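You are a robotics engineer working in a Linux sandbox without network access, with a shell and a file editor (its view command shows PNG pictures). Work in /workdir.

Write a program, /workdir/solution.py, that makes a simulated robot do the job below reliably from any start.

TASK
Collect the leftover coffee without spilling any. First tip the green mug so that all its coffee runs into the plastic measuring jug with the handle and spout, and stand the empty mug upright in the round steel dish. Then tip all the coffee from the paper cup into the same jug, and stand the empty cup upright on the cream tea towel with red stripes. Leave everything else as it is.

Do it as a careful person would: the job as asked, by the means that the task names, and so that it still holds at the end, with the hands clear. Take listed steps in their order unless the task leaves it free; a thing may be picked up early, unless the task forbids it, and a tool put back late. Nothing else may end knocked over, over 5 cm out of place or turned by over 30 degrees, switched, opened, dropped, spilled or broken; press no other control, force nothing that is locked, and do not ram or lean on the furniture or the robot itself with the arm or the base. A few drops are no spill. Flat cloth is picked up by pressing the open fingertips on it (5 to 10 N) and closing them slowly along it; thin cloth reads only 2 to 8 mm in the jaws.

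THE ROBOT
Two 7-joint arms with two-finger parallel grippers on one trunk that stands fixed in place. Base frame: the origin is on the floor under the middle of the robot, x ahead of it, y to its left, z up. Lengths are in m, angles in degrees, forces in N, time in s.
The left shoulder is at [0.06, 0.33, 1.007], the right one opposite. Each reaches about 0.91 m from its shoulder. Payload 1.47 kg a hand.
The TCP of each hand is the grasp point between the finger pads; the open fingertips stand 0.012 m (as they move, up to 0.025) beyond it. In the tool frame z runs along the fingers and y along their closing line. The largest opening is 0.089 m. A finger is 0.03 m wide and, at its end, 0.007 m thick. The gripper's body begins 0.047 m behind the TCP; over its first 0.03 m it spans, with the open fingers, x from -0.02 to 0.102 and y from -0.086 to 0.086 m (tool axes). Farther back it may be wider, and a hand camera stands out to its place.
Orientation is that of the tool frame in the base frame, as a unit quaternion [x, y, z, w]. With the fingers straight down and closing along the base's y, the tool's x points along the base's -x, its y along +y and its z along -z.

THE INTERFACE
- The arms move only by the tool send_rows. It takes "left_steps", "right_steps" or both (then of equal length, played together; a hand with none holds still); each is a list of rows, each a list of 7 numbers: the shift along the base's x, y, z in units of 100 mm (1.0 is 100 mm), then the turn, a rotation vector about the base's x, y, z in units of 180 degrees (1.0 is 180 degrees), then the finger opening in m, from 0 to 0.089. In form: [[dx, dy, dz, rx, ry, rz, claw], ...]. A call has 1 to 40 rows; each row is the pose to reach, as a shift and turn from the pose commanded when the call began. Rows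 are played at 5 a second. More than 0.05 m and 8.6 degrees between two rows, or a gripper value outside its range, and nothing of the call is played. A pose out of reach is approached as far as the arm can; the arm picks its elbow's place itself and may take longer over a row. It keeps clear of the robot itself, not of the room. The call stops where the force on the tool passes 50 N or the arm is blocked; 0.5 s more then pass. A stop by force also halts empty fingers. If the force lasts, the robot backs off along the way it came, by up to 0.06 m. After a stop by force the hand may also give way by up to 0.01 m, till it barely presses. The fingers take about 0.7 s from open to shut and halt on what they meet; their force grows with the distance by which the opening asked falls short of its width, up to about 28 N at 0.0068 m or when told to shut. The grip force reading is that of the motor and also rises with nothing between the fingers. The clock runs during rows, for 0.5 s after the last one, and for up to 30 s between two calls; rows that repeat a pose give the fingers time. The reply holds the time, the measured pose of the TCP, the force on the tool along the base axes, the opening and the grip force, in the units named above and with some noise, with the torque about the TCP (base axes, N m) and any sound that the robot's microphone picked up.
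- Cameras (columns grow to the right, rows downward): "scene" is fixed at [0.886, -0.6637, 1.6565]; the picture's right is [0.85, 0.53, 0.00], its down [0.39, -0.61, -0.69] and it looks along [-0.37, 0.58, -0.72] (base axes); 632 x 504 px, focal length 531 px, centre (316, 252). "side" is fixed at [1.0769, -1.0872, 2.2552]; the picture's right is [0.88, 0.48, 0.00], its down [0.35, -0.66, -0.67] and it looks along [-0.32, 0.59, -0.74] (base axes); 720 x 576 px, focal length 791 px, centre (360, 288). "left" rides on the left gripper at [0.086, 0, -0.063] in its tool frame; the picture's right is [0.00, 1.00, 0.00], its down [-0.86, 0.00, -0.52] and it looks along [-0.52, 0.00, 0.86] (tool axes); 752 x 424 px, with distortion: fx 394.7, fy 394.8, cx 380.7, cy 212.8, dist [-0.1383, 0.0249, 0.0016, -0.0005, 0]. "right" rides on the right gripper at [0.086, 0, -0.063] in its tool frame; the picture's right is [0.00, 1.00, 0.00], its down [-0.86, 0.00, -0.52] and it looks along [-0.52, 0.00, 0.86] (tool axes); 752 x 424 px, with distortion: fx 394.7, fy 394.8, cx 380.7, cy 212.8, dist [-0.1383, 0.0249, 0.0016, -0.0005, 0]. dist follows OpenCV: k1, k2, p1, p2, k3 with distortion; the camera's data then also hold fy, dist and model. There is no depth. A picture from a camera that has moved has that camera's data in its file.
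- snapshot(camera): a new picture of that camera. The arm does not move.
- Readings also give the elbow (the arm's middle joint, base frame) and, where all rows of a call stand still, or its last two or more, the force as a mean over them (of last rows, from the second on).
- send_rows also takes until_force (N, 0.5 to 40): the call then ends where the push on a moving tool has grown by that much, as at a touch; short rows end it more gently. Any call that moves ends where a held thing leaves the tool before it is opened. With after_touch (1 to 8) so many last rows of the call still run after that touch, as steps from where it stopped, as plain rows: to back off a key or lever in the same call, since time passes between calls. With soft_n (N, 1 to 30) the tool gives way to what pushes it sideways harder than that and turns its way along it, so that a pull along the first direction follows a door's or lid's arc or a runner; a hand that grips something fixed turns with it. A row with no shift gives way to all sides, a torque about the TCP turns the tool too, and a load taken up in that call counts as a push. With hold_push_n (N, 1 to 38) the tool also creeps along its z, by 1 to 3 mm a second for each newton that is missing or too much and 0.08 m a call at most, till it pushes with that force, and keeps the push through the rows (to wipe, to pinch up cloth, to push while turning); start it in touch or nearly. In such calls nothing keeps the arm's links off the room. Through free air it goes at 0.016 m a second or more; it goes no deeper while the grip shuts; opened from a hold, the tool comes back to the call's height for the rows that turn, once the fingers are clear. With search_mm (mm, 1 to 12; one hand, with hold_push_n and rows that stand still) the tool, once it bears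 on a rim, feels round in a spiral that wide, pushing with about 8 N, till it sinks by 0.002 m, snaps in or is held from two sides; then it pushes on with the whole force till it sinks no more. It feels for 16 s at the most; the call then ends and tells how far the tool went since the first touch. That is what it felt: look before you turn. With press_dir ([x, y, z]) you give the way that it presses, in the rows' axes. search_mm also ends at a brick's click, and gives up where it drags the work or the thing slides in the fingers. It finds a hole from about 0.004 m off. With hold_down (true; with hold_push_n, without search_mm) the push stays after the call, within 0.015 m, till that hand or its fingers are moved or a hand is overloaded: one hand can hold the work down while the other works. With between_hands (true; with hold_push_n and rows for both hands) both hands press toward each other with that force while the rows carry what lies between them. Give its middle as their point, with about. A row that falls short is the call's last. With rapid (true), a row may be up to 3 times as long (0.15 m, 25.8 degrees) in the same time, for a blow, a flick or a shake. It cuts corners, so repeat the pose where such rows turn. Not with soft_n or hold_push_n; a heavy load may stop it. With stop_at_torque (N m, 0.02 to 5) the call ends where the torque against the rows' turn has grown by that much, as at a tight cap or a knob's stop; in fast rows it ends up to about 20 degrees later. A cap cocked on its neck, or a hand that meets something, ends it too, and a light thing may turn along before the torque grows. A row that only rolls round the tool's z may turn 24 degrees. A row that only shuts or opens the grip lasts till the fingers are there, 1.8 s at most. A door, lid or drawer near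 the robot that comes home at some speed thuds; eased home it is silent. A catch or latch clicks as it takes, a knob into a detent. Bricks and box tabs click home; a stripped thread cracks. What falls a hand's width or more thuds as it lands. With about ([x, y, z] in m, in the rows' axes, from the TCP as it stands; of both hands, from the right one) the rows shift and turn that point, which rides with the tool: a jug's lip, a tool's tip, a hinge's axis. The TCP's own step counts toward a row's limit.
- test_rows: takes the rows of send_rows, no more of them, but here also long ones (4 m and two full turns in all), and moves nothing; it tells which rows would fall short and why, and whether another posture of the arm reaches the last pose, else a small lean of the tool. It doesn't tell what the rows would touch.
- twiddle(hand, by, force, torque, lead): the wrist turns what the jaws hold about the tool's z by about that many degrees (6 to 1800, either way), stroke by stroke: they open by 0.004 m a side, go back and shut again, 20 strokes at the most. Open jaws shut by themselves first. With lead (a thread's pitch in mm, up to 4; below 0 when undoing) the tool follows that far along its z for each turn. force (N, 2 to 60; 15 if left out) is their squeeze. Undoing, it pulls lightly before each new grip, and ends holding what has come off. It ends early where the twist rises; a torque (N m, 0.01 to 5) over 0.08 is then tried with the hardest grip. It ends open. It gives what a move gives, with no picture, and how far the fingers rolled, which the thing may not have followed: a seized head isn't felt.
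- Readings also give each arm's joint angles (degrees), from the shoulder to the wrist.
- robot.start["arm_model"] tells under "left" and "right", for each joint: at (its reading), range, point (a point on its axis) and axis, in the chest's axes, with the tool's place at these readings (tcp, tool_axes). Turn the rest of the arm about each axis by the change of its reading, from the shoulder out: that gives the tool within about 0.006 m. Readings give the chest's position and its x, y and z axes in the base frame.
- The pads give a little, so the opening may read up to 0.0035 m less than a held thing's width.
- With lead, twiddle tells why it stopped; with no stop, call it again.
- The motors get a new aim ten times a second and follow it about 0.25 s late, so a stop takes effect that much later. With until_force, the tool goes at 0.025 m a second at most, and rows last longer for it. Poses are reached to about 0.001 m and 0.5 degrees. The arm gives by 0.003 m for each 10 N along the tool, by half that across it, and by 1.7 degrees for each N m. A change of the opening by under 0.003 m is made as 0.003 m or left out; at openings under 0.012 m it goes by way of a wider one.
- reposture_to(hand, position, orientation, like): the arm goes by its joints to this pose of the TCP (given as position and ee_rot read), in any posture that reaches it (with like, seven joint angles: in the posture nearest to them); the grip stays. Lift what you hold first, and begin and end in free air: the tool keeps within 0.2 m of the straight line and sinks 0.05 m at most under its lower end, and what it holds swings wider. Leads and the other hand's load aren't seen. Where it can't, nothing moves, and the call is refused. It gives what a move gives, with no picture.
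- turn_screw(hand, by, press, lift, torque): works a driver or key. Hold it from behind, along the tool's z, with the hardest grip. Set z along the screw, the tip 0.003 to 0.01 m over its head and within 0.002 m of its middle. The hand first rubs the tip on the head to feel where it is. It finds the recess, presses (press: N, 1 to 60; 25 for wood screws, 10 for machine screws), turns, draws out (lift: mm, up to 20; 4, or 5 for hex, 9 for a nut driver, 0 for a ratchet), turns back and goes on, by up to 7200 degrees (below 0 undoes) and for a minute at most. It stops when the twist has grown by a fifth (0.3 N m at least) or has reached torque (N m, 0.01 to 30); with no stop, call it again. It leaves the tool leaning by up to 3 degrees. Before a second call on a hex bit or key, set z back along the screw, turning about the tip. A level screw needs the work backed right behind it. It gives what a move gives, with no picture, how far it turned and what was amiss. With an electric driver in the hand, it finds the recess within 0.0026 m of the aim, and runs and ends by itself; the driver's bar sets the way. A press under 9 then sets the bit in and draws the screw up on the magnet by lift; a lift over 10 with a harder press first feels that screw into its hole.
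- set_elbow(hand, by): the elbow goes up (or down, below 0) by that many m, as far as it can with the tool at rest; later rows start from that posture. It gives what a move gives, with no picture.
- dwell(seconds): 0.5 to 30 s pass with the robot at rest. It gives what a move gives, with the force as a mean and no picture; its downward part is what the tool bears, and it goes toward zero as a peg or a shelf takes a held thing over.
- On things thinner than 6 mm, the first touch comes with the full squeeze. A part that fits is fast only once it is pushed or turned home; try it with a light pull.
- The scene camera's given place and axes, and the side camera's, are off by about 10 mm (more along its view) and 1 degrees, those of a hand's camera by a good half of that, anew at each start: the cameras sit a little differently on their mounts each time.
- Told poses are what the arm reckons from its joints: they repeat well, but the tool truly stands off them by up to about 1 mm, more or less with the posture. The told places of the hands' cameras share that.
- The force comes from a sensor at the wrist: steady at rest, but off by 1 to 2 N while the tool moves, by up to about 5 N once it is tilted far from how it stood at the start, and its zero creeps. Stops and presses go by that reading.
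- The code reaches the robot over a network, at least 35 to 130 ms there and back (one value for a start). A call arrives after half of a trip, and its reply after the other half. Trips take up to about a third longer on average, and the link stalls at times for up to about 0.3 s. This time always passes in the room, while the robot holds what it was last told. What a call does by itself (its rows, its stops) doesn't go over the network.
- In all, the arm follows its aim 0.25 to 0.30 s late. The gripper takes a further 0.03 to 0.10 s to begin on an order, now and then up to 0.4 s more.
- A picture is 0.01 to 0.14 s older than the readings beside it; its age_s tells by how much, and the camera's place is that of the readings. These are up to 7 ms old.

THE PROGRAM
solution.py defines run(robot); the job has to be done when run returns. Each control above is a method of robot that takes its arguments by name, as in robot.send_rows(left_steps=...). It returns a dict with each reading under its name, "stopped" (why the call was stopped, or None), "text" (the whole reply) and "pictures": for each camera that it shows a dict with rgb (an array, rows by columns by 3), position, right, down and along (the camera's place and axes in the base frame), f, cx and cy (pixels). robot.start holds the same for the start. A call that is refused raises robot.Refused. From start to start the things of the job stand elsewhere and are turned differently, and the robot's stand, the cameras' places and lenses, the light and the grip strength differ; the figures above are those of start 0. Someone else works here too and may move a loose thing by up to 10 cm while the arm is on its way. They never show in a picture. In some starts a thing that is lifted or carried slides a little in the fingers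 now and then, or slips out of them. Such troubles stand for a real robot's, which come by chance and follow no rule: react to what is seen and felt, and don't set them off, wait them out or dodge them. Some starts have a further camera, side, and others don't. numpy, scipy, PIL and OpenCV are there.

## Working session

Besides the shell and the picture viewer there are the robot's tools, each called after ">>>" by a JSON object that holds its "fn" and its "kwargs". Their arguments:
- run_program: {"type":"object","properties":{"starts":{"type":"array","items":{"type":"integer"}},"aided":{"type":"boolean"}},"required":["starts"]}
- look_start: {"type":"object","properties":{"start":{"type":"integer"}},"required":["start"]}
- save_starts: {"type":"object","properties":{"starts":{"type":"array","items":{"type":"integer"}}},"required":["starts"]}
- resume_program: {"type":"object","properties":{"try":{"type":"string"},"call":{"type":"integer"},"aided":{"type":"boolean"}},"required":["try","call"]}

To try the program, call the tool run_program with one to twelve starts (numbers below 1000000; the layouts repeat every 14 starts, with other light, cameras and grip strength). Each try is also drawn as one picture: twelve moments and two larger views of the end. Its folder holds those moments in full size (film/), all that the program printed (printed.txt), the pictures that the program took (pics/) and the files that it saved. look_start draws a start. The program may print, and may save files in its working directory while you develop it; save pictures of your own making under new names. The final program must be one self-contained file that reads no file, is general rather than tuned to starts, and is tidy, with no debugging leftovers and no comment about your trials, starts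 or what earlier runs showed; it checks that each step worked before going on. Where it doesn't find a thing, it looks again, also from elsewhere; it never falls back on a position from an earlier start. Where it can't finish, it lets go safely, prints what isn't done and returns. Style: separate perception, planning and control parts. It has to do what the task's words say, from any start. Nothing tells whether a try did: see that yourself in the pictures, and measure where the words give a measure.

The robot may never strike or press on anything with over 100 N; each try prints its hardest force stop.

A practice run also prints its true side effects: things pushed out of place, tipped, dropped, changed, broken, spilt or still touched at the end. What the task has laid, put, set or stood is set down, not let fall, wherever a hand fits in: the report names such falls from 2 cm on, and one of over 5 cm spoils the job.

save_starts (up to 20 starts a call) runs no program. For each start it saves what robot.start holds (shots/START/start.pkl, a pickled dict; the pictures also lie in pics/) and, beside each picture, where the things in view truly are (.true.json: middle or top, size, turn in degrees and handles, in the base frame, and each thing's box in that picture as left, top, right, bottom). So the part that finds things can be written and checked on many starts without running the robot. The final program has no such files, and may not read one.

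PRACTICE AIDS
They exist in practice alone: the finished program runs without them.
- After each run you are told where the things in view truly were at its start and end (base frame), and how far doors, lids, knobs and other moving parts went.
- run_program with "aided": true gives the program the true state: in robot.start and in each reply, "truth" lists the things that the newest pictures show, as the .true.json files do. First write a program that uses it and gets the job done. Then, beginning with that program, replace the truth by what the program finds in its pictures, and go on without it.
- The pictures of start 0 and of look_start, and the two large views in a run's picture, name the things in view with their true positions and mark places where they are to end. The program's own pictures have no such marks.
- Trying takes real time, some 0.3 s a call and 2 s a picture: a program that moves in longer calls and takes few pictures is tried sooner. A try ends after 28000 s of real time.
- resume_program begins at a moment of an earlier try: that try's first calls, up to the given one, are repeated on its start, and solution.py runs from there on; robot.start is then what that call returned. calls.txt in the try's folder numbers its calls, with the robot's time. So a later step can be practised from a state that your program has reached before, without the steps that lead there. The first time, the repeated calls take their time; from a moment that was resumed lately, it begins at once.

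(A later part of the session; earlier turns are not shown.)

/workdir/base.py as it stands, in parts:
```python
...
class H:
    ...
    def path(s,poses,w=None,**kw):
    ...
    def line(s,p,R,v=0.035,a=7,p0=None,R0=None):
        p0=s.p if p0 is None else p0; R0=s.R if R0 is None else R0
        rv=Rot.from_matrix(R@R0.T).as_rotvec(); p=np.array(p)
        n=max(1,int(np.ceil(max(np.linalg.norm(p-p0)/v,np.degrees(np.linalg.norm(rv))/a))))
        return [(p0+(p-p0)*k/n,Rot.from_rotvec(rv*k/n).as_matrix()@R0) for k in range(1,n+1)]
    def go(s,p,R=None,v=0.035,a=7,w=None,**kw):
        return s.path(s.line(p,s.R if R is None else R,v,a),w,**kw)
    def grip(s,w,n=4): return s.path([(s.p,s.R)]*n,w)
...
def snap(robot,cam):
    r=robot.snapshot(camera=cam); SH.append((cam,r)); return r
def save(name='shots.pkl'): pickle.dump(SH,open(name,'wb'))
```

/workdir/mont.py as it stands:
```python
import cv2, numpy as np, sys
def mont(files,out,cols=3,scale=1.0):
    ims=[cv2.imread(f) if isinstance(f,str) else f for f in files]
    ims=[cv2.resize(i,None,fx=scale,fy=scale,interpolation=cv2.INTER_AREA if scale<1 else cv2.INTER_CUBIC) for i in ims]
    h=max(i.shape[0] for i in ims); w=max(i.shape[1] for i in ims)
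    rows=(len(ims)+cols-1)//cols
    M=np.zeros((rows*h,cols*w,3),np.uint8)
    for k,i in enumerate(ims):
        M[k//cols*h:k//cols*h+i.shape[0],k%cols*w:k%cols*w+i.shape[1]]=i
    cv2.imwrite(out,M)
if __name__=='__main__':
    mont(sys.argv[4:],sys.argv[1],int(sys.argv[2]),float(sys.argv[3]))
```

View /workdir/v/a.png

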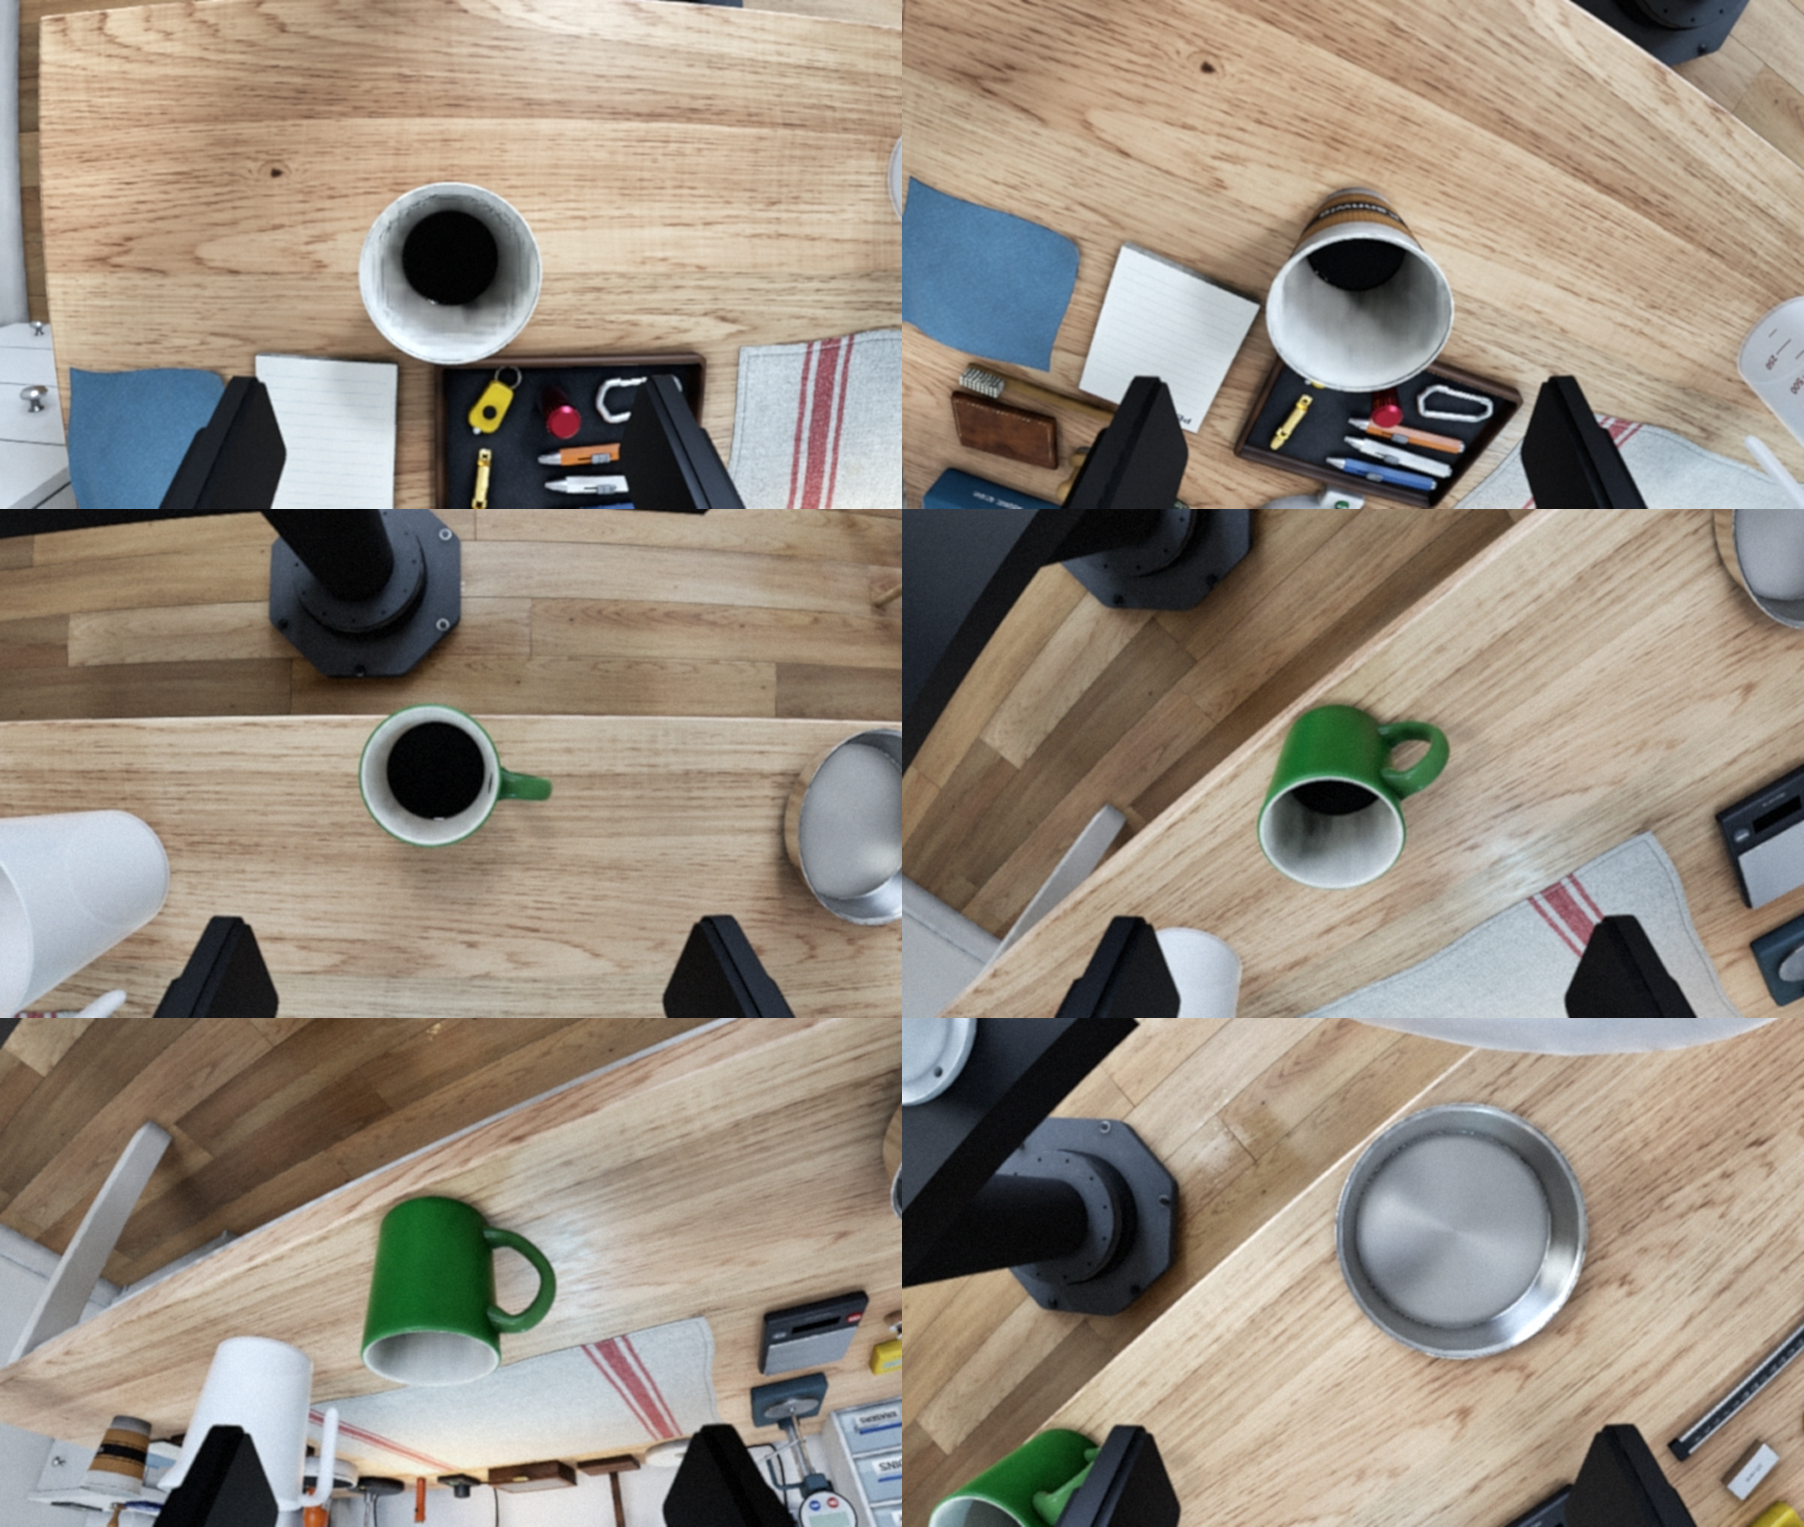

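```bash
cd /workdir; cat > bk.py <<'E'
import numpy as np, pickle, json, glob
from scipy.spatial.transform import Rotation as Rot
def rv2m(v): 
    v=np.asarray(v,float); return Rot.from_rotvec(v.reshape(-1,3)).as_matrix().reshape(v.shape[:-1]+(3,3))
def m2rv(m): return Rot.from_matrix(m.reshape(-1,3,3)).as_rotvec().reshape(m.shape[:-2]+(3,))
class Kin:
    def __init__(s,start,side):
        m=start['arm_model'][side]; c=np.array(start['chest position']); A=np.array(start['chest axes']).T
        s.q0=np.radians(m['at']); s.lim=np.radians(m['range'])
        s.pt=np.array(m['point'])@A.T+c; s.ax=np.array(m['axis'])@A.T; s.ax/=np.linalg.norm(s.ax,axis=1)[:,None]
        s.tcp=A@np.array(m['tcp'])+c; s.R=Rot.from_matrix(A@np.array(m['tool_axes']).T).as_matrix()
        s.K=np.array([np.cross(np.eye(3),a) for a in s.ax]); s.K2=s.K@s.K
    def fk(s,q):
        n=len(q); d=q-s.q0
        r=np.eye(3)+np.sin(d)[...,None,None]*s.K+(1-np.cos(d))[...,None,None]*s.K2
        R=np.tile(np.eye(3),(n,1,1)); t=np.zeros((n,3)); P=np.zeros((n,7,3)); X=np.zeros((n,7,3))
        for i in range(7):
            P[:,i]=R@s.pt[i]+t; X[:,i]=R@s.ax[i]
            R=R@r[:,i]; t=P[:,i]-R@s.pt[i]
        return R@s.tcp+t, R@s.R, P, X
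    def ik(s,p,R,q,it=3,pref=None):
        for k in range(it):
            pp,RR,P,X=s.fk(q)
            E=R@RR.transpose(0,2,1)
            e=np.c_[p-pp,0.3*m2rv(E)]
            J=np.concatenate([np.cross(X,pp[:,None]-P),0.3*X],2)
            Ji=J@np.linalg.inv(J.transpose(0,2,1)@J+1e-5*np.eye(6))
            dq=(Ji@e[...,None])[...,0]
            if pref is not None and k<it-5:
                g=0.3*(pref-q)*np.array([0,0,1,0,0.3,0,0]); dq+=g-(Ji@(J.transpose(0,2,1)@g[...,None]))[...,0]
            dq*=np.minimum(1,0.3/np.abs(dq).max(1,keepdims=True).clip(1e-9))
            q=np.clip(q+dq,s.lim[:,0],s.lim[:,1])
        sv=np.linalg.svd(J,compute_uv=False)[:,-1]
        return q,np.linalg.norm(e,axis=1),sv
def tool(yaw,pitch,camtop):
    y,p=np.radians([yaw,pitch]); f=np.array([np.cos(y),np.sin(y),0]); u=np.array([0,0,1.])
    z=f*np.cos(p)-u*np.sin(p); x=(f*np.sin(p)+u*np.cos(p))*(1 if camtop else -1)
    return np.c_[x,np.cross(z,x),z]
def truth(s):
    T={}
    for f in glob.glob(f'/workdir/shots/{s}/pics/*.true.json'):
        for t in json.load(open(f))['things']: T[t['name']]=t
    return T
def start(s): return pickle.load(open(f'/workdir/shots/{s}/start.pkl','rb'))
def u(a): return np.array([np.cos(np.radians(a)),np.sin(np.radians(a)),0])
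E
cat > ex1.py <<'E'
from bk import *
np.set_printoptions(precision=0,suppress=True,linewidth=170)
K=Kin(start(0),'left')
def seeds(K,p,R,side):
    az=np.arctan2(p[1]-K.pt[0,1],p[0]-K.pt[0,0])*K.ax[0,2]
    Q=np.array([[az,0.2,0,1.9,j5,1.6,j7] for j7 in(-2.2,-0.8,0.8,2.2) for j5 in(-0.8,0,0.8)])
    q,e,sv=K.ik(np.tile(p,(len(Q),1)),np.tile(R,(len(Q),1,1)),Q,50,np.zeros(7))
    ok=e<1e-3
    if not ok.any(): return None
    c=np.abs(q[:,2])+0.3*np.abs(q[:,4])+100*~ok
    return q[c.argmin()]
if __name__=='__main__':
  for jug in[(0.47,-0.07),(0.56,-0.14),(0.35,-0.1),(0.56,0.03)]:
    print('jug',jug)
    for yaw in range(-180,180,30):
        f=u(yaw); lip=np.array([*jug,0.935])-0.025*f; ax=np.cross([0,0,1],f); R0=tool(yaw,60,False); off=-0.039*f-[0,0,0.028]
        q=None; log=[]
        for th in range(0,111,5):
            M=rv2m(ax*np.radians(th)); p=lip+M@off+[0,0,0.08*max(0,1-th/60)]; R=M@R0
            if q is None:
                q=seeds(K,p,R,'left')
                if q is None: break
                q=q[None]
            q,e,sv=K.ik(p[None],R[None],q,4); log.append((q[0],e[0],sv[0]))
        if not log: print(yaw,'none'); continue
        Q=np.array([l[0] for l in log]); marg=np.degrees(np.minimum(Q-K.lim[:,0],K.lim[:,1]-Q).min())
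        print(yaw,np.degrees(Q[0]),np.degrees(Q[-1]),'marg %.0f err %.4f sv %.3f'%(marg,max(l[1] for l in log),min(l[2] for l in log)), 'elbow z %.2f'%K.fk(Q)[2][:,3,2].min())
  for mug in[(0.38,0.12),(0.55,0.27)]:
    print('mug',mug)
    for yaw in range(-180,180,30):
        q=seeds(K,np.array([*mug,0.83]),tool(yaw,60,False),'left'); print(yaw,None if q is None else np.degrees(q))
E
python3 ex1.py
```

```text
jug (0.47, -0.07)
-180 none
-150 [26. 39.  4. 60. 23. 96. 58.] [ 78.  29. -16. 103. -74.  81. 130.] marg 45 err 0.0000 sv 0.063 elbow z 1.20
-120 [24. 17.  3. 96. 31. 72. 76.] [ 71.  50. -12.  68. -57. 110. 124.] marg 50 err 0.0000 sv 0.082 elbow z 1.15
-90 [ 31.   1.   0. 120.  35.  49. 100.] [ 69.  82. -65.  22.  -3. 137. 107.] marg 25 err 0.0552 sv 0.027 elbow z 1.03
-60 [ 42.  -9.  -2. 134.  20.  28. 145.] [ 53.  73. -19.  19.  -6. 154. 152.] marg 9 err 0.1185 sv 0.019 elbow z 1.04
-30 [  46.   -9.    2.  135.  -19.   27. -147.] [  36.   77.   18.   11.    7.  158. -151.] marg 7 err 0.1137 sv 0.010 elbow z 1.02
0 [  57.    0.   -0.  120.  -35.   48. -102.] [  20.   71.   32.   33.   24.  136. -121.] marg 33 err 0.0596 sv 0.011 elbow z 1.06
30 [ 64.  16.  -3.  97. -31.  71. -77.] [  18.   52.   11.   65.   56.  112. -124.] marg 50 err 0.0000 sv 0.078 elbow z 1.15
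60 [ 63.  38.  -4.  63. -23.  95. -59.] [  11.   30.   16.  101.   73.   83. -130.] marg 45 err 0.0000 sv 0.066 elbow z 1.21
90 none
120 none
150 none
jug (0.56, -0.14)
-180 none
-150 none
-120 [25. 45.  5. 54. 26. 83. 85.] [ 77.  79. -63.  37. -10. 102.  98.] marg 30 err 0.0616 sv 0.005 elbow z 1.04
-90 [ 29.  22.   4.  92.  30.  53. 106.] [ 58.  83. -53.   6.  -1. 136. 110.] marg 9 err 0.1599 sv 0.001 elbow z 1.01
-60 [ 38.  12.   2. 110.  19.  31. 146.] [ 50.  78. -23.   6.  -0. 149. 148.] marg 9 err 0.2134 sv 0.001 elbow z 1.02
-30 [  48.   11.   -2.  111.  -16.   30. -152.] [  38.   78.   19.    6.    0.  150. -154.] marg 9 err 0.2159 sv 0.001 elbow z 1.02
0 [  57.   20.   -4.   95.  -30.   50. -110.] [  30.   82.   48.    7.    1.  138. -114.] marg 10 err 0.1724 sv 0.002 elbow z 1.01
30 [ 61.  41.  -5.  61. -27.  78. -87.] [ 17.  83.  66.  22.   5. 111. -97.] marg 25 err 0.0816 sv 0.010 elbow z 1.02
60 none
90 none
120 none
150 none
jug (0.35, -0.1)
-180 [ 40.  38.   3.  61.  18. 103.  43.] [ 78.  11.  -2. 128. -94.  73. 138.] marg 37 err 0.0000 sv 0.065 elbow z 1.21
-150 [35. 18.  2. 92. 27. 83. 61.] [ 78.  27.   1. 104. -70.  98. 134.] marg 41 err 0.0000 sv 0.106 elbow z 1.24
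-120 [ 37.   1.   0. 117.  34.  62.  81.] [ 75.  47.   2.  70. -56. 124. 133.] marg 39 err 0.0000 sv 0.090 elbow z 1.17
-90 [ 48. -14.  -3. 137.  32.  40. 113.] [ 74.  78. -23.  17. -31. 152. 124.] marg 20 err 0.0329 sv 0.012 elbow z 1.02
-60 [ 56. -21.  -1. 147.   5.  25. 171.] [ 61.  63.  -9.  38.  -1. 153. 170.] marg 0 err 0.0662 sv 0.004 elbow z 1.10
-30 [  60.  -17.    4.  141.  -28.   34. -126.] [  32.   70.   45.   38.    6.  145. -128.] marg 15 err 0.0462 sv 0.002 elbow z 1.07
0 [ 73.  -4.   1. 123. -35.  57. -88.] [  38.   54.   -1.   59.   53.  131. -133.] marg 35 err 0.0000 sv 0.071 elbow z 1.14
30 [ 77.  14.  -2. 100. -29.  77. -66.] [  35.   32.   -2.   96.   66.  104. -134.] marg 41 err 0.0000 sv 0.113 elbow z 1.23
60 [ 74.  32.  -3.  70. -21.  98. -48.] [  34.   15.    1.  122.   86.   80. -136.] marg 39 err 0.0000 sv 0.078 elbow z 1.23
90 none
120 none
150 none
jug (0.56, 0.03)
-180 none
-150 none
-120 [11. 28.  4. 79. 27. 83. 68.] [ 62.  42. -15.  82. -62.  96. 125.] marg 50 err 0.0000 sv 0.088 elbow z 1.19
-90 [ 14.   9.   2. 108.  34.  59.  89.] [ 55.  77. -28.  24. -41. 130. 110.] marg 27 err 0.0196 sv 0.015 elbow z 1.03
-60 [ 24.  -4.  -1. 127.  31.  36. 121.] [ 49.  76. -45.  22.  -3. 146. 126.] marg 21 err 0.1122 sv 0.017 elbow z 1.04
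-30 none
0 [  39.   -3.    1.  126.  -31.   38. -118.] [  11.   73.   34.   27.   12.  143. -128.] marg 22 err 0.1050 sv 0.010 elbow z 1.05
30 [ 49.  10.  -2. 106. -34.  61. -87.] [   8.   79.   24.   20.   46.  130. -108.] marg 23 err 0.0148 sv 0.010 elbow z 1.02
60 [ 51.  30.  -4.  76. -27.  84. -67.] [  -1.   41.   16.   85.   63.   94. -125.] marg 50 err 0.0000 sv 0.085 elbow z 1.20
90 none
120 none
150 none
mug (0.38, 0.12)
-180 [ 25.  16.   1. 120.  13.  72.  19.]
-150 [ 20.  10.   1. 130.  26.  63.  35.]
-120 [ 19.   2.   0. 141.  40.  50.  50.]
-90 [ 26.  -6.  -2. 153.  56.  33.  66.]
-60 [ 41.  -9.  -4. 159.  77.  11.  83.]
-30 [ 29.  -8.  11. 169.  20. -11. 170.]
0 [ 29.  -9.   4. 158. -72.  16. -79.]
30 [ 43.  -4.   1. 150. -53.  37. -62.]
60 [ 48.   4.  -1. 139. -37.  53. -46.]
90 [ 46.  12.  -1. 127. -23.  65. -31.]
120 [ 40.  17.  -1. 119. -10.  73. -15.]
150 [ 32.  18.   0. 116.   1.  75.   2.]
mug (0.55, 0.27)
-180 [ 5. 38.  0. 85.  3. 87.  5.]
-150 [-1. 34.  2. 92. 14. 80. 25.]
-120 [ -5.  27.   1. 106.  26.  68.  42.]
-90 [ -7.  18.   4. 120.  38.  51.  59.]
-60 [ -3.  11.   4. 133.  54.  31.  75.]
-30 [  6.   9.   5. 139.  67.  10.  95.]
0 [  13.   10.  -14.  142.  -57.   -3. -123.]
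30 [ 12.   9.  -4. 137. -62.  20. -85.]
60 [ 20.  14.  -4. 127. -46.  41. -67.]
90 [ 22.  22.  -4. 114. -32.  59. -52.]
120 [ 18.  30.  -3.  99. -20.  74. -35.]
150 [ 12.  37.  -1.  88.  -9.  84. -16.]
```

```bash
cd /workdir; cat > cam.py <<'E'
import numpy as np, cv2
from scipy.spatial.transform import Rotation as Rot
from scipy.optimize import least_squares
class View:
    def __init__(s,name,pic):
        s.name=name; s.rgb=np.ascontiguousarray(pic['rgb']); s.f=np.array([pic['f'],pic.get('fy',pic['f'])]); s.c=np.array([pic['cx'],pic['cy']],float)
        s.k=np.array(pic.get('dist',np.zeros(5)),float)
        s.p0=np.array(pic['position'],float); s.R0=Rot.from_matrix(np.c_[pic['right'],pic['down'],pic['along']]).as_matrix(); s.fix(np.zeros(6))
    def fix(s,x): s.p=s.p0+s.R0@x[:3]; s.R=s.R0@Rot.from_rotvec(x[3:]).as_matrix()
    def proj(s,P):
        c=(np.asarray(P)-s.p)@s.R; z=np.maximum(c[...,2],1e-3); x=c[...,0]/z; y=c[...,1]/z; r2=np.minimum(x*x+y*y,3); k1,k2,p1,p2,k3=s.k
        g=1+r2*(k1+r2*(k2+r2*k3))
        return np.stack([x*g+2*p1*x*y+p2*(r2+2*x*x),y*g+p1*(r2+2*y*y)+2*p2*x*y],-1)*s.f+s.c
    def ray(s,uv):
        K=np.array([[s.f[0],0,s.c[0]],[0,s.f[1],s.c[1]],[0,0,1]])
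        n=cv2.undistortPointsIter(np.asarray(uv,float).reshape(-1,1,2),K,s.k,None,None,(3,30,1e-9)).reshape(-1,2)
        return np.c_[n,np.ones(len(n))]@s.R.T
    def hit(s,uv,z):
        d=s.ray(uv); return s.p+d*((z-s.p[2])/d[:,2])[:,None]
    def ortho(s,z,x0,x1,y0,y1,res):
        X,Y=np.meshgrid(np.arange(x0,x1,res),np.arange(y0,y1,res),indexing='ij')
        uv=s.proj(np.stack([X,Y,np.full_like(X,z)],-1)).astype(np.float32)
        return cv2.remap(s.rgb,uv[...,0],uv[...,1],cv2.INTER_CUBIC)
def calib(views,z=0.76,verbose=True):
    res=0.0012; sift=cv2.SIFT_create(4000,contrastThreshold=0.015); F=[]
    for v in views:
        g=cv2.cvtColor(v.ortho(z,0.25,1.1,-0.8,0.8,res),cv2.COLOR_RGB2GRAY)
        kp,de=sift.detectAndCompute(g,cv2.erode((g>0).astype(np.uint8),np.ones((15,15))))
        xy=np.array([[0.25+k.pt[1]*res,-0.8+k.pt[0]*res] for k in kp]).reshape(-1,2); F.append((xy,de))
    M=[]
    for i in range(len(views)):
        for j in range(i):
            if len(F[i][0])<5 or len(F[j][0])<5: continue
            mask=(np.linalg.norm(F[i][0][:,None]-F[j][0],axis=2)<0.05).astype(np.uint8)
            m=[(a[0].queryIdx,a[0].trainIdx) for a in cv2.BFMatcher().knnMatch(F[i][1],F[j][1],2,mask) if len(a)==2 and a[0].distance<0.7*a[1].distance]
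            if len(m)<15: continue
            m=np.array(m); a=F[i][0][m[:,0]]; b=F[j][0][m[:,1]]
            Hm,inl=cv2.findHomography(a*1000,b*1000,cv2.RANSAC,1.5)
            if inl is None or inl.sum()<12: continue
            inl=inl.ravel()>0; zz=np.full(inl.sum(),z)
            M.append((i,j,views[i].proj(np.c_[a[inl],zz]),views[j].proj(np.c_[b[inl],zz])))
    names=sorted({v.name for v in views})
    def f(x):
        for v in views: v.fix(x[1+6*names.index(v.name):][:6])
        r=[(views[i].hit(a,x[0])-views[j].hit(b,x[0]))[:,:2].ravel()/0.001/np.sqrt(max(1,len(a)/20)) for i,j,a,b in M]
        return np.concatenate(r+[x[1:]/np.tile([0.007]*3+[0.012]*3,len(names))*0.5])
    x=least_squares(f,np.r_[z,np.zeros(6*len(names))],loss='soft_l1',x_scale=0.01).x; f(x)
    if verbose:
        print('z',x[0]); 
        for k,n in enumerate(names): print(n,x[1+6*k:][:3]*1000,np.degrees(x[4+6*k:][:3]))
        for i,j,a,b in M: d=(views[i].hit(a,x[0])-views[j].hit(b,x[0]))[:,:2]*1000; print(i,j,views[i].name,views[j].name,len(a),d.mean(0).round(2),d.std(0).round(2))
    return x
E
cat > c1.py <<'E'
from cam import *; import pickle,time
np.set_printoptions(precision=2,suppress=True)
SH=pickle.load(open('runs/002_start3/shots.pkl','rb'))
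V=[View(n,p) for _,r in SH for n,p in r['pictures'].items()]
print([(i,v.name) for i,v in enumerate(V)])
V=[V[i] for i in (0,1,2,3,4,5,9,10,11,12,13,14,16,17,18,20)]
t=time.time(); calib(V); print(time.time()-t)
pickle.dump(V,open('V.pkl','wb'))
E
python3 c1.py
```

```text
[(0, 'scene'), (1, 'right'), (2, 'left'), (3, 'side'), (4, 'right'), (5, 'right'), (6, 'right'), (7, 'right'), (8, 'right'), (9, 'right'), (10, 'left'), (11, 'left'), (12, 'left'), (13, 'left'), (14, 'left'), (15, 'left'), (16, 'left'), (17, 'right'), (18, 'right'), (19, 'right'), (20, 'right'), (21, 'right')]
z 0.7590815543575702
left [-1.74 -7.35 12.04] [-0.08 -0.19  0.1 ]
right [ 0.72 -6.83 -7.28] [-0.22  0.61 -0.11]
scene [ 5.97 -3.68 37.85] [-0.23  0.54 -0.06]
side [ -2.12  10.75 -12.57] [ 0.44 -0.16 -0.08]
1 0 right scene 135 [0.04 0.02] [0.52 0.64]
2 0 left scene 90 [0.16 0.28] [0.74 0.88]
2 1 left right 338 [-0.03  0.42] [0.46 0.79]
3 0 side scene 230 [ 0.15 -0.  ] [0.43 0.62]
3 1 side right 144 [ 0.03 -0.11] [0.51 0.62]
3 2 side left 94 [-0.05 -0.14] [0.7  0.73]
4 0 right scene 127 [0.11 0.63] [0.49 0.66]
4 1 right right 250 [0.05 0.26] [0.37 0.66]
4 2 right left 85 [0.14 0.69] [0.46 0.89]
4 3 right side 107 [0.21 0.78] [0.47 0.89]
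5 0 right scene 144 [-0.14 -0.05] [0.37 0.67]
5 1 right right 256 [-0.02 -0.25] [0.36 0.63]
5 2 right left 76 [ 0.24 -0.3 ] [0.36 0.77]
5 3 right side 101 [-0.2  -0.15] [0.41 0.7 ]
5 4 right right 613 [-0.1  -0.32] [0.27 0.76]
6 0 right scene 67 [0.06 0.13] [0.35 0.6 ]
6 1 right right 202 [ 0.16 -0.46] [0.37 0.7 ]
6 2 right left 43 [0.26 0.06] [0.47 0.64]
6 3 right side 97 [ 0.12 -0.22] [0.42 0.82]
6 4 right right 375 [ 0.07 -0.36] [0.17 0.54]
6 5 right right 325 [ 0.13 -0.12] [0.26 0.75]
7 0 left scene 31 [0.11 0.4 ] [0.4  0.72]
7 1 left right 107 [0.09 0.26] [0.34 0.65]
7 2 left left 157 [-0.08  0.29] [0.47 0.85]
7 3 left side 57 [-0.29  0.45] [0.44 0.71]
8 0 left scene 35 [-0.75 -0.44] [0.5  0.77]
8 1 left right 128 [-0.6  -0.25] [0.46 0.68]
8 2 left left 192 [-0.8  -0.47] [0.41 0.74]
8 3 left side 69 [-1.07 -0.64] [0.42 0.72]
8 7 left left 226 [-0.56 -0.7 ] [0.5  0.72]
9 0 left scene 14 [ 0.33 -1.63] [1.24 0.6 ]
9 1 left right 77 [ 0.14 -0.88] [0.67 0.79]
9 2 left left 113 [-0.04 -1.06] [0.44 0.69]
9 3 left side 19 [-0.18  0.03] [0.71 1.3 ]
9 7 left left 85 [ 0.43 -0.89] [0.54 0.72]
9 8 left left 112 [ 0.65 -0.16] [0.32 0.67]
10 0 left scene 43 [-0.17 -0.36] [0.65 0.81]
10 1 left right 141 [-0.38 -0.21] [0.51 0.75]
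10 2 left left 244 [-0.5  -0.56] [0.37 0.72]
10 3 left side 93 [-0.5 -0.3] [0.74 0.59]
10 7 left left 310 [-0.33 -0.89] [0.44 0.67]
10 8 left left 479 [0.25 0.15] [0.37 0.58]
10 9 left left 111 [-0.59  0.57] [0.38 0.65]
11 0 left scene 14 [-23.12   9.19] [10.58 28.  ]
11 1 left right 14 [1.26 0.68] [0.61 1.1 ]
11 2 left left 73 [ 1.2  -0.24] [0.68 0.76]
11 3 left side 20 [ 1.12 -0.18] [0.35 0.64]
11 7 left left 105 [ 1.34 -0.69] [0.45 0.67]
11 8 left left 112 [1.38 0.21] [0.45 0.7 ]
11 9 left left 65 [0.58 0.52] [0.43 0.6 ]
11 10 left left 135 [1.37 0.07] [0.45 0.69]
12 0 left scene 14 [1.9  0.14] [0.79 1.14]
12 1 left right 40 [ 0.69 -0.06] [0.63 0.9 ]
12 2 left left 120 [1.02 0.1 ] [0.69 0.94]
12 3 left side 29 [0.85 0.38] [0.47 0.8 ]
12 7 left left 146 [ 1.07 -0.44] [0.63 0.72]
12 8 left left 142 [1.37 0.36] [0.47 0.74]
12 9 left left 63 [0.66 1.  ] [0.31 0.91]
12 10 left left 177 [1.29 0.44] [0.43 0.71]
12 11 left left 255 [0.02 0.64] [0.26 0.6 ]
13 0 right scene 73 [ 0.16 -0.01] [0.36 0.65]
13 1 right right 187 [ 0.15 -0.44] [0.33 0.67]
13 2 right left 60 [ 0.41 -0.38] [0.39 0.59]
13 3 right side 89 [ 0.2  -0.19] [0.43 0.75]
13 4 right right 412 [ 0.19 -0.6 ] [0.2  0.54]
13 5 right right 349 [ 0.21 -0.1 ] [0.26 0.76]
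13 6 right right 356 [ 0.14 -0.37] [0.2  0.53]
14 0 right scene 133 [ 0.1  -0.16] [0.39 0.54]
14 1 right right 335 [ 0.34 -0.17] [0.59 0.82]
14 2 right left 83 [ 0.23 -0.33] [0.38 0.66]
14 3 right side 124 [ 0.08 -0.19] [0.45 0.68]
14 4 right right 668 [ 0.1  -0.57] [0.24 0.53]
14 5 right right 695 [ 0.19 -0.25] [0.31 0.62]
14 6 right right 488 [ 0.08 -0.14] [0.21 0.59]
14 13 right right 481 [-0.1   0.01] [0.22 0.54]
15 0 right scene 129 [0.18 0.22] [0.45 0.53]
15 1 right right 483 [ 0.31 -0.05] [0.4 0.6]
15 2 right left 100 [ 0.44 -0.08] [0.39 0.58]
15 3 right side 126 [0.24 0.17] [0.51 0.67]
15 4 right right 638 [ 0.19 -0.22] [0.34 0.6 ]
15 5 right right 558 [0.21 0.22] [0.23 0.55]
15 6 right right 466 [0.23 0.26] [0.28 0.59]
15 9 right left 13 [ 26.63 -31.6 ] [30.17 20.22]
15 13 right right 523 [0.   0.44] [0.28 0.63]
15 14 right right 801 [0.1  0.39] [0.29 0.52]
43.9178524017334
```

```bash
cd /workdir; cat > c2.py <<'E'
from cam import *; import pickle
from mont import mont
V=pickle.load(open('V.pkl','rb'))
def grid(im,n,step):
    im=im.copy()
    for k in range(0,n,step):
        c=(255,0,0) if k==n//2 else (0,0,255)
        o=im.copy(); cv2.line(o,(k,0),(k,n),c,1); cv2.line(o,(0,k),(n,k),c,1); im=cv2.addWeighted(o,0.25 if k!=n//2 else 0.7,im,0.75 if k!=n//2 else 0.3,0)
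    return im
def top(v,c,z,yaw):
    a=np.radians(yaw); e=np.array([np.cos(a),np.sin(a),0]); f=np.array([np.sin(a),-np.cos(a),0]); g=(np.arange(600)-300)/3000
    P=np.array([*c,z])+g[None,:,None]*e+g[:,None,None]*f; uv=v.proj(P).astype(np.float32)
    return grid(cv2.remap(v.rgb,uv[...,0],uv[...,1],cv2.INTER_CUBIC),600,30)[...,::-1]
def side(v,c,yaw=None,z0=0.83):
    a=np.radians(yaw) if yaw is not None else np.arctan2(v.p[1]-c[1],v.p[0]-c[0])+np.pi/2
    e=np.array([np.cos(a),np.sin(a),0]); g=(np.arange(600)-300)/3000
    P=np.array([*c,z0])+g[None,:,None]*e-g[:,None,None]*np.array([0,0,1]); uv=v.proj(P).astype(np.float32)
    return grid(cv2.remap(v.rgb,uv[...,0],uv[...,1],cv2.INTER_CUBIC),600,30)[...,::-1]
if __name__=='__main__':
  m=np.array([.414,.223]); mc=m-0.019*np.array([np.cos(1.431),np.sin(1.431)])
  mont([top(V[7],m,0.854,82),side(V[9],mc,82),top(V[4],[.561,-.473],0.871,0),side(V[9],[.561,-.473]),top(V[1],[.509,-.059],0.904,11),top(V[2],[.509,-.059],0.904,11),top(V[11],[.453,.541],0.79,0),top(V[2],[.453,.541],0.79,0),side(V[0],[.495,-.062],11)],'v/a.png',3)
E
python3 c2.py
```

```text
(no output)
```

View /workdir/v/a.png

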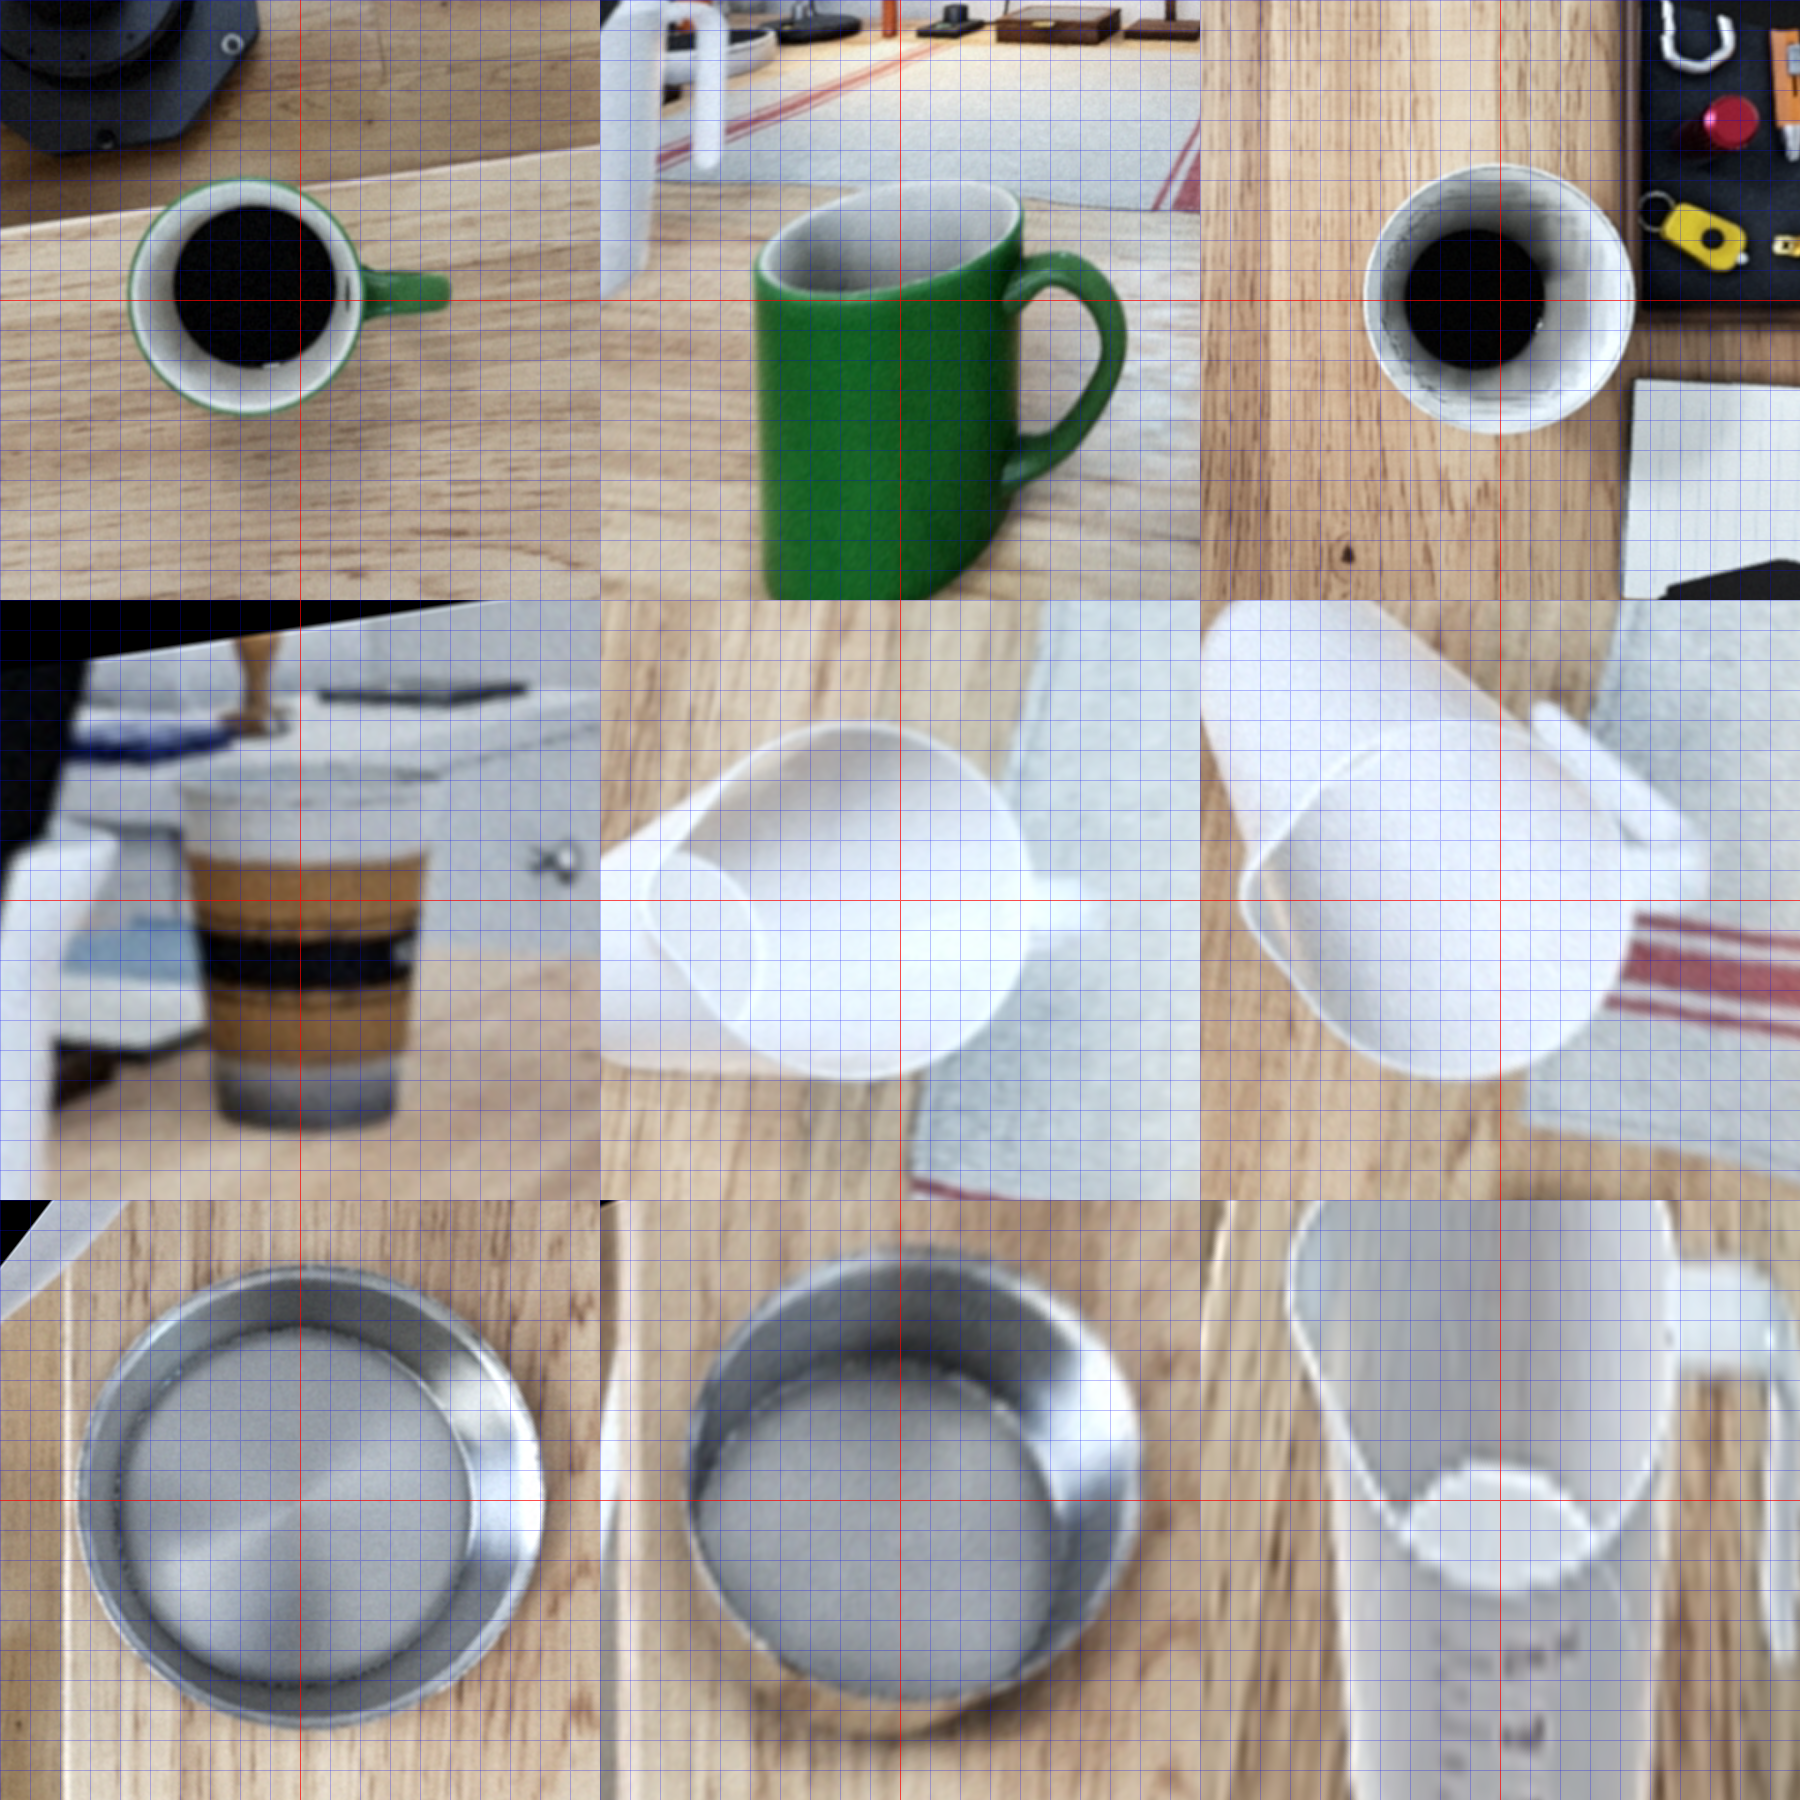

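```bash
cd /workdir; cat > common.py <<'E'
def seeds(K,p,R):
    az=np.arctan2(p[1]-K.pt[0,1],p[0]-K.pt[0,0])*K.ax[0,2]
    Q=np.array([[az,0.2,0,1.9,j5,j6,j7] for j7 in(-2.2,-0.8,0.8,2.2) for j5 in(-1.2,0,1.2) for j6 in (0.3,1.5)])
    q,e,sv=K.ik(np.tile(p,(len(Q),1)),np.tile(R,(len(Q),1,1)),Q,50,np.zeros(7))
    c=np.abs(q[:,2])+0.5*np.abs(q[:,4])+0.3*np.abs(q[:,6])+100*(e>1e-3)
    return q[c.argmin()]
def repost(h,K,p,R):
    q=seeds(K,np.array(p),R)
    r=h.r.reposture_to(hand=h.side,position=[float(x) for x in p],orientation=[float(x) for x in Rot.from_matrix(R).as_quat()],like=[float(x) for x in np.degrees(q)])
    h.p,h.R=np.array(p,float),R; print('repost',r['clock'],np.degrees(q).round(),r[h.side+'_joint angles'],r[h.side+'_position'],r['stopped'])
def lookpose(target,yaw,down,dist):
    Rm=tool(yaw,down-31.1,True); along=Rm@np.array([-0.517,0,0.856])
    return np.array(target)-along*dist-Rm@np.array([0.086,0,-0.063]),Rm
def weigh(h,tag):
    r=h.r.dwell(seconds=1); print('  weigh',tag,r[h.side+'_force'],r[h.side+'_wrist_torque'],r[h.side+'_width'],r[h.side+'_gripper_force'],[ (t['name'],t.get('centre'),t.get('tilt')) for t in r.get('truth',[]) if t['name'] in('mug','paper cup')])
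E
cat base.py > solution.py; sed -n '/^def rv2m/,/^def tool/p' bk.py | head -n -1 >> solution.py; grep '^def u(' bk.py >> solution.py; cat common.py >> solution.py; cp solution.py lib.py; cat >> solution.py <<'E'
def run(robot):
    T={t['name']:t for t in robot.start['truth']}
    L=H(robot,'left'); R=H(robot,'right'); KL=Kin(robot.start,'left'); KR=Kin(robot.start,'right')
    SH.append(('start',robot.start))
    m=np.array(T['mug']['centre'])-0.019*u(T['mug']['yaw']); j=np.array(T['measuring jug']['centre'])-0.015*u(T['measuring jug']['yaw']); c=np.array(T['paper cup']['centre']); d=np.array(T['parts dish']['top'])
    m[2]=0.855; j[2]=0.905
    repost(R,KR,*lookpose(j+[0,0,0.02],100,25,0.42)); snap(robot,'right')
    yaw=-60; G=tool(yaw,45,True); tcp=m-[0,0,0.022]-0.003*u(yaw)
    repost(L,KL,tcp-0.09*G[:,2]+[0,0,0.06],G); snap(robot,'left')
    L.go(tcp-0.07*G[:,2]); snap(robot,'left'); weigh(L,'empty')
    L.go(tcp,v=0.008,until_force=4); snap(robot,'left')
    L.grip(0.06); weigh(L,'gripped'); snap(robot,'left')
    L.go(tcp+[0,0,0.02],v=0.005); weigh(L,'lifted')
    L.go(tcp+[0,0,0.17],v=0.015); weigh(L,'up'); snap(robot,'left')
    dd=u(-132); G2=tool(-82,45,True); off=-0.003*u(-82)-[0,0,0.022]-0.039*dd; ax=np.cross([0,0,1],dd)
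    def pose(th):
        M=rv2m(ax*np.radians(th)); hgt=np.interp(th,[0,30,50,70,90,110],[0.115,0.085,0.045,0.03,0.032,0.045]); return j-0.025*dd+[0,0,hgt]+M@off,M@G2
    L.go(*pose(0),v=0.015,a=3); weigh(L,'over'); snap(robot,'left'); snap(robot,'right')
    a=0
    for b in (40,55,65,75,85,92,100,110):
        L.path([pose(t) for t in np.linspace(a,b,int((b-a)/2)+1)[1:]]); a=b; snap(robot,'right'); snap(robot,'left'); weigh(L,b)
    L.path([pose(t) for t in np.linspace(110,0,25)[1:]]); weigh(L,'back'); snap(robot,'left'); snap(robot,'right')
    top=np.array([d[0],d[1],0.9])-0.003*u(-30); G3=tool(-30,45,True)
    L.go([top[0],top[1],L.p[2]],G3,v=0.02,a=4); L.go(top,v=0.015); snap(robot,'left')
    L.go(top-[0,0,0.075],v=0.004,until_force=3); weigh(L,'down'); L.grip(0.089); snap(robot,'left')
    L.go(L.p-0.08*G3[:,2],v=0.01); snap(robot,'left'); snap(robot,'scene')
    repost(L,KL,*lookpose(j+[0,0,0.02],-90,30,0.42)); snap(robot,'left')
    save()
E
```

```text
(no output)
```

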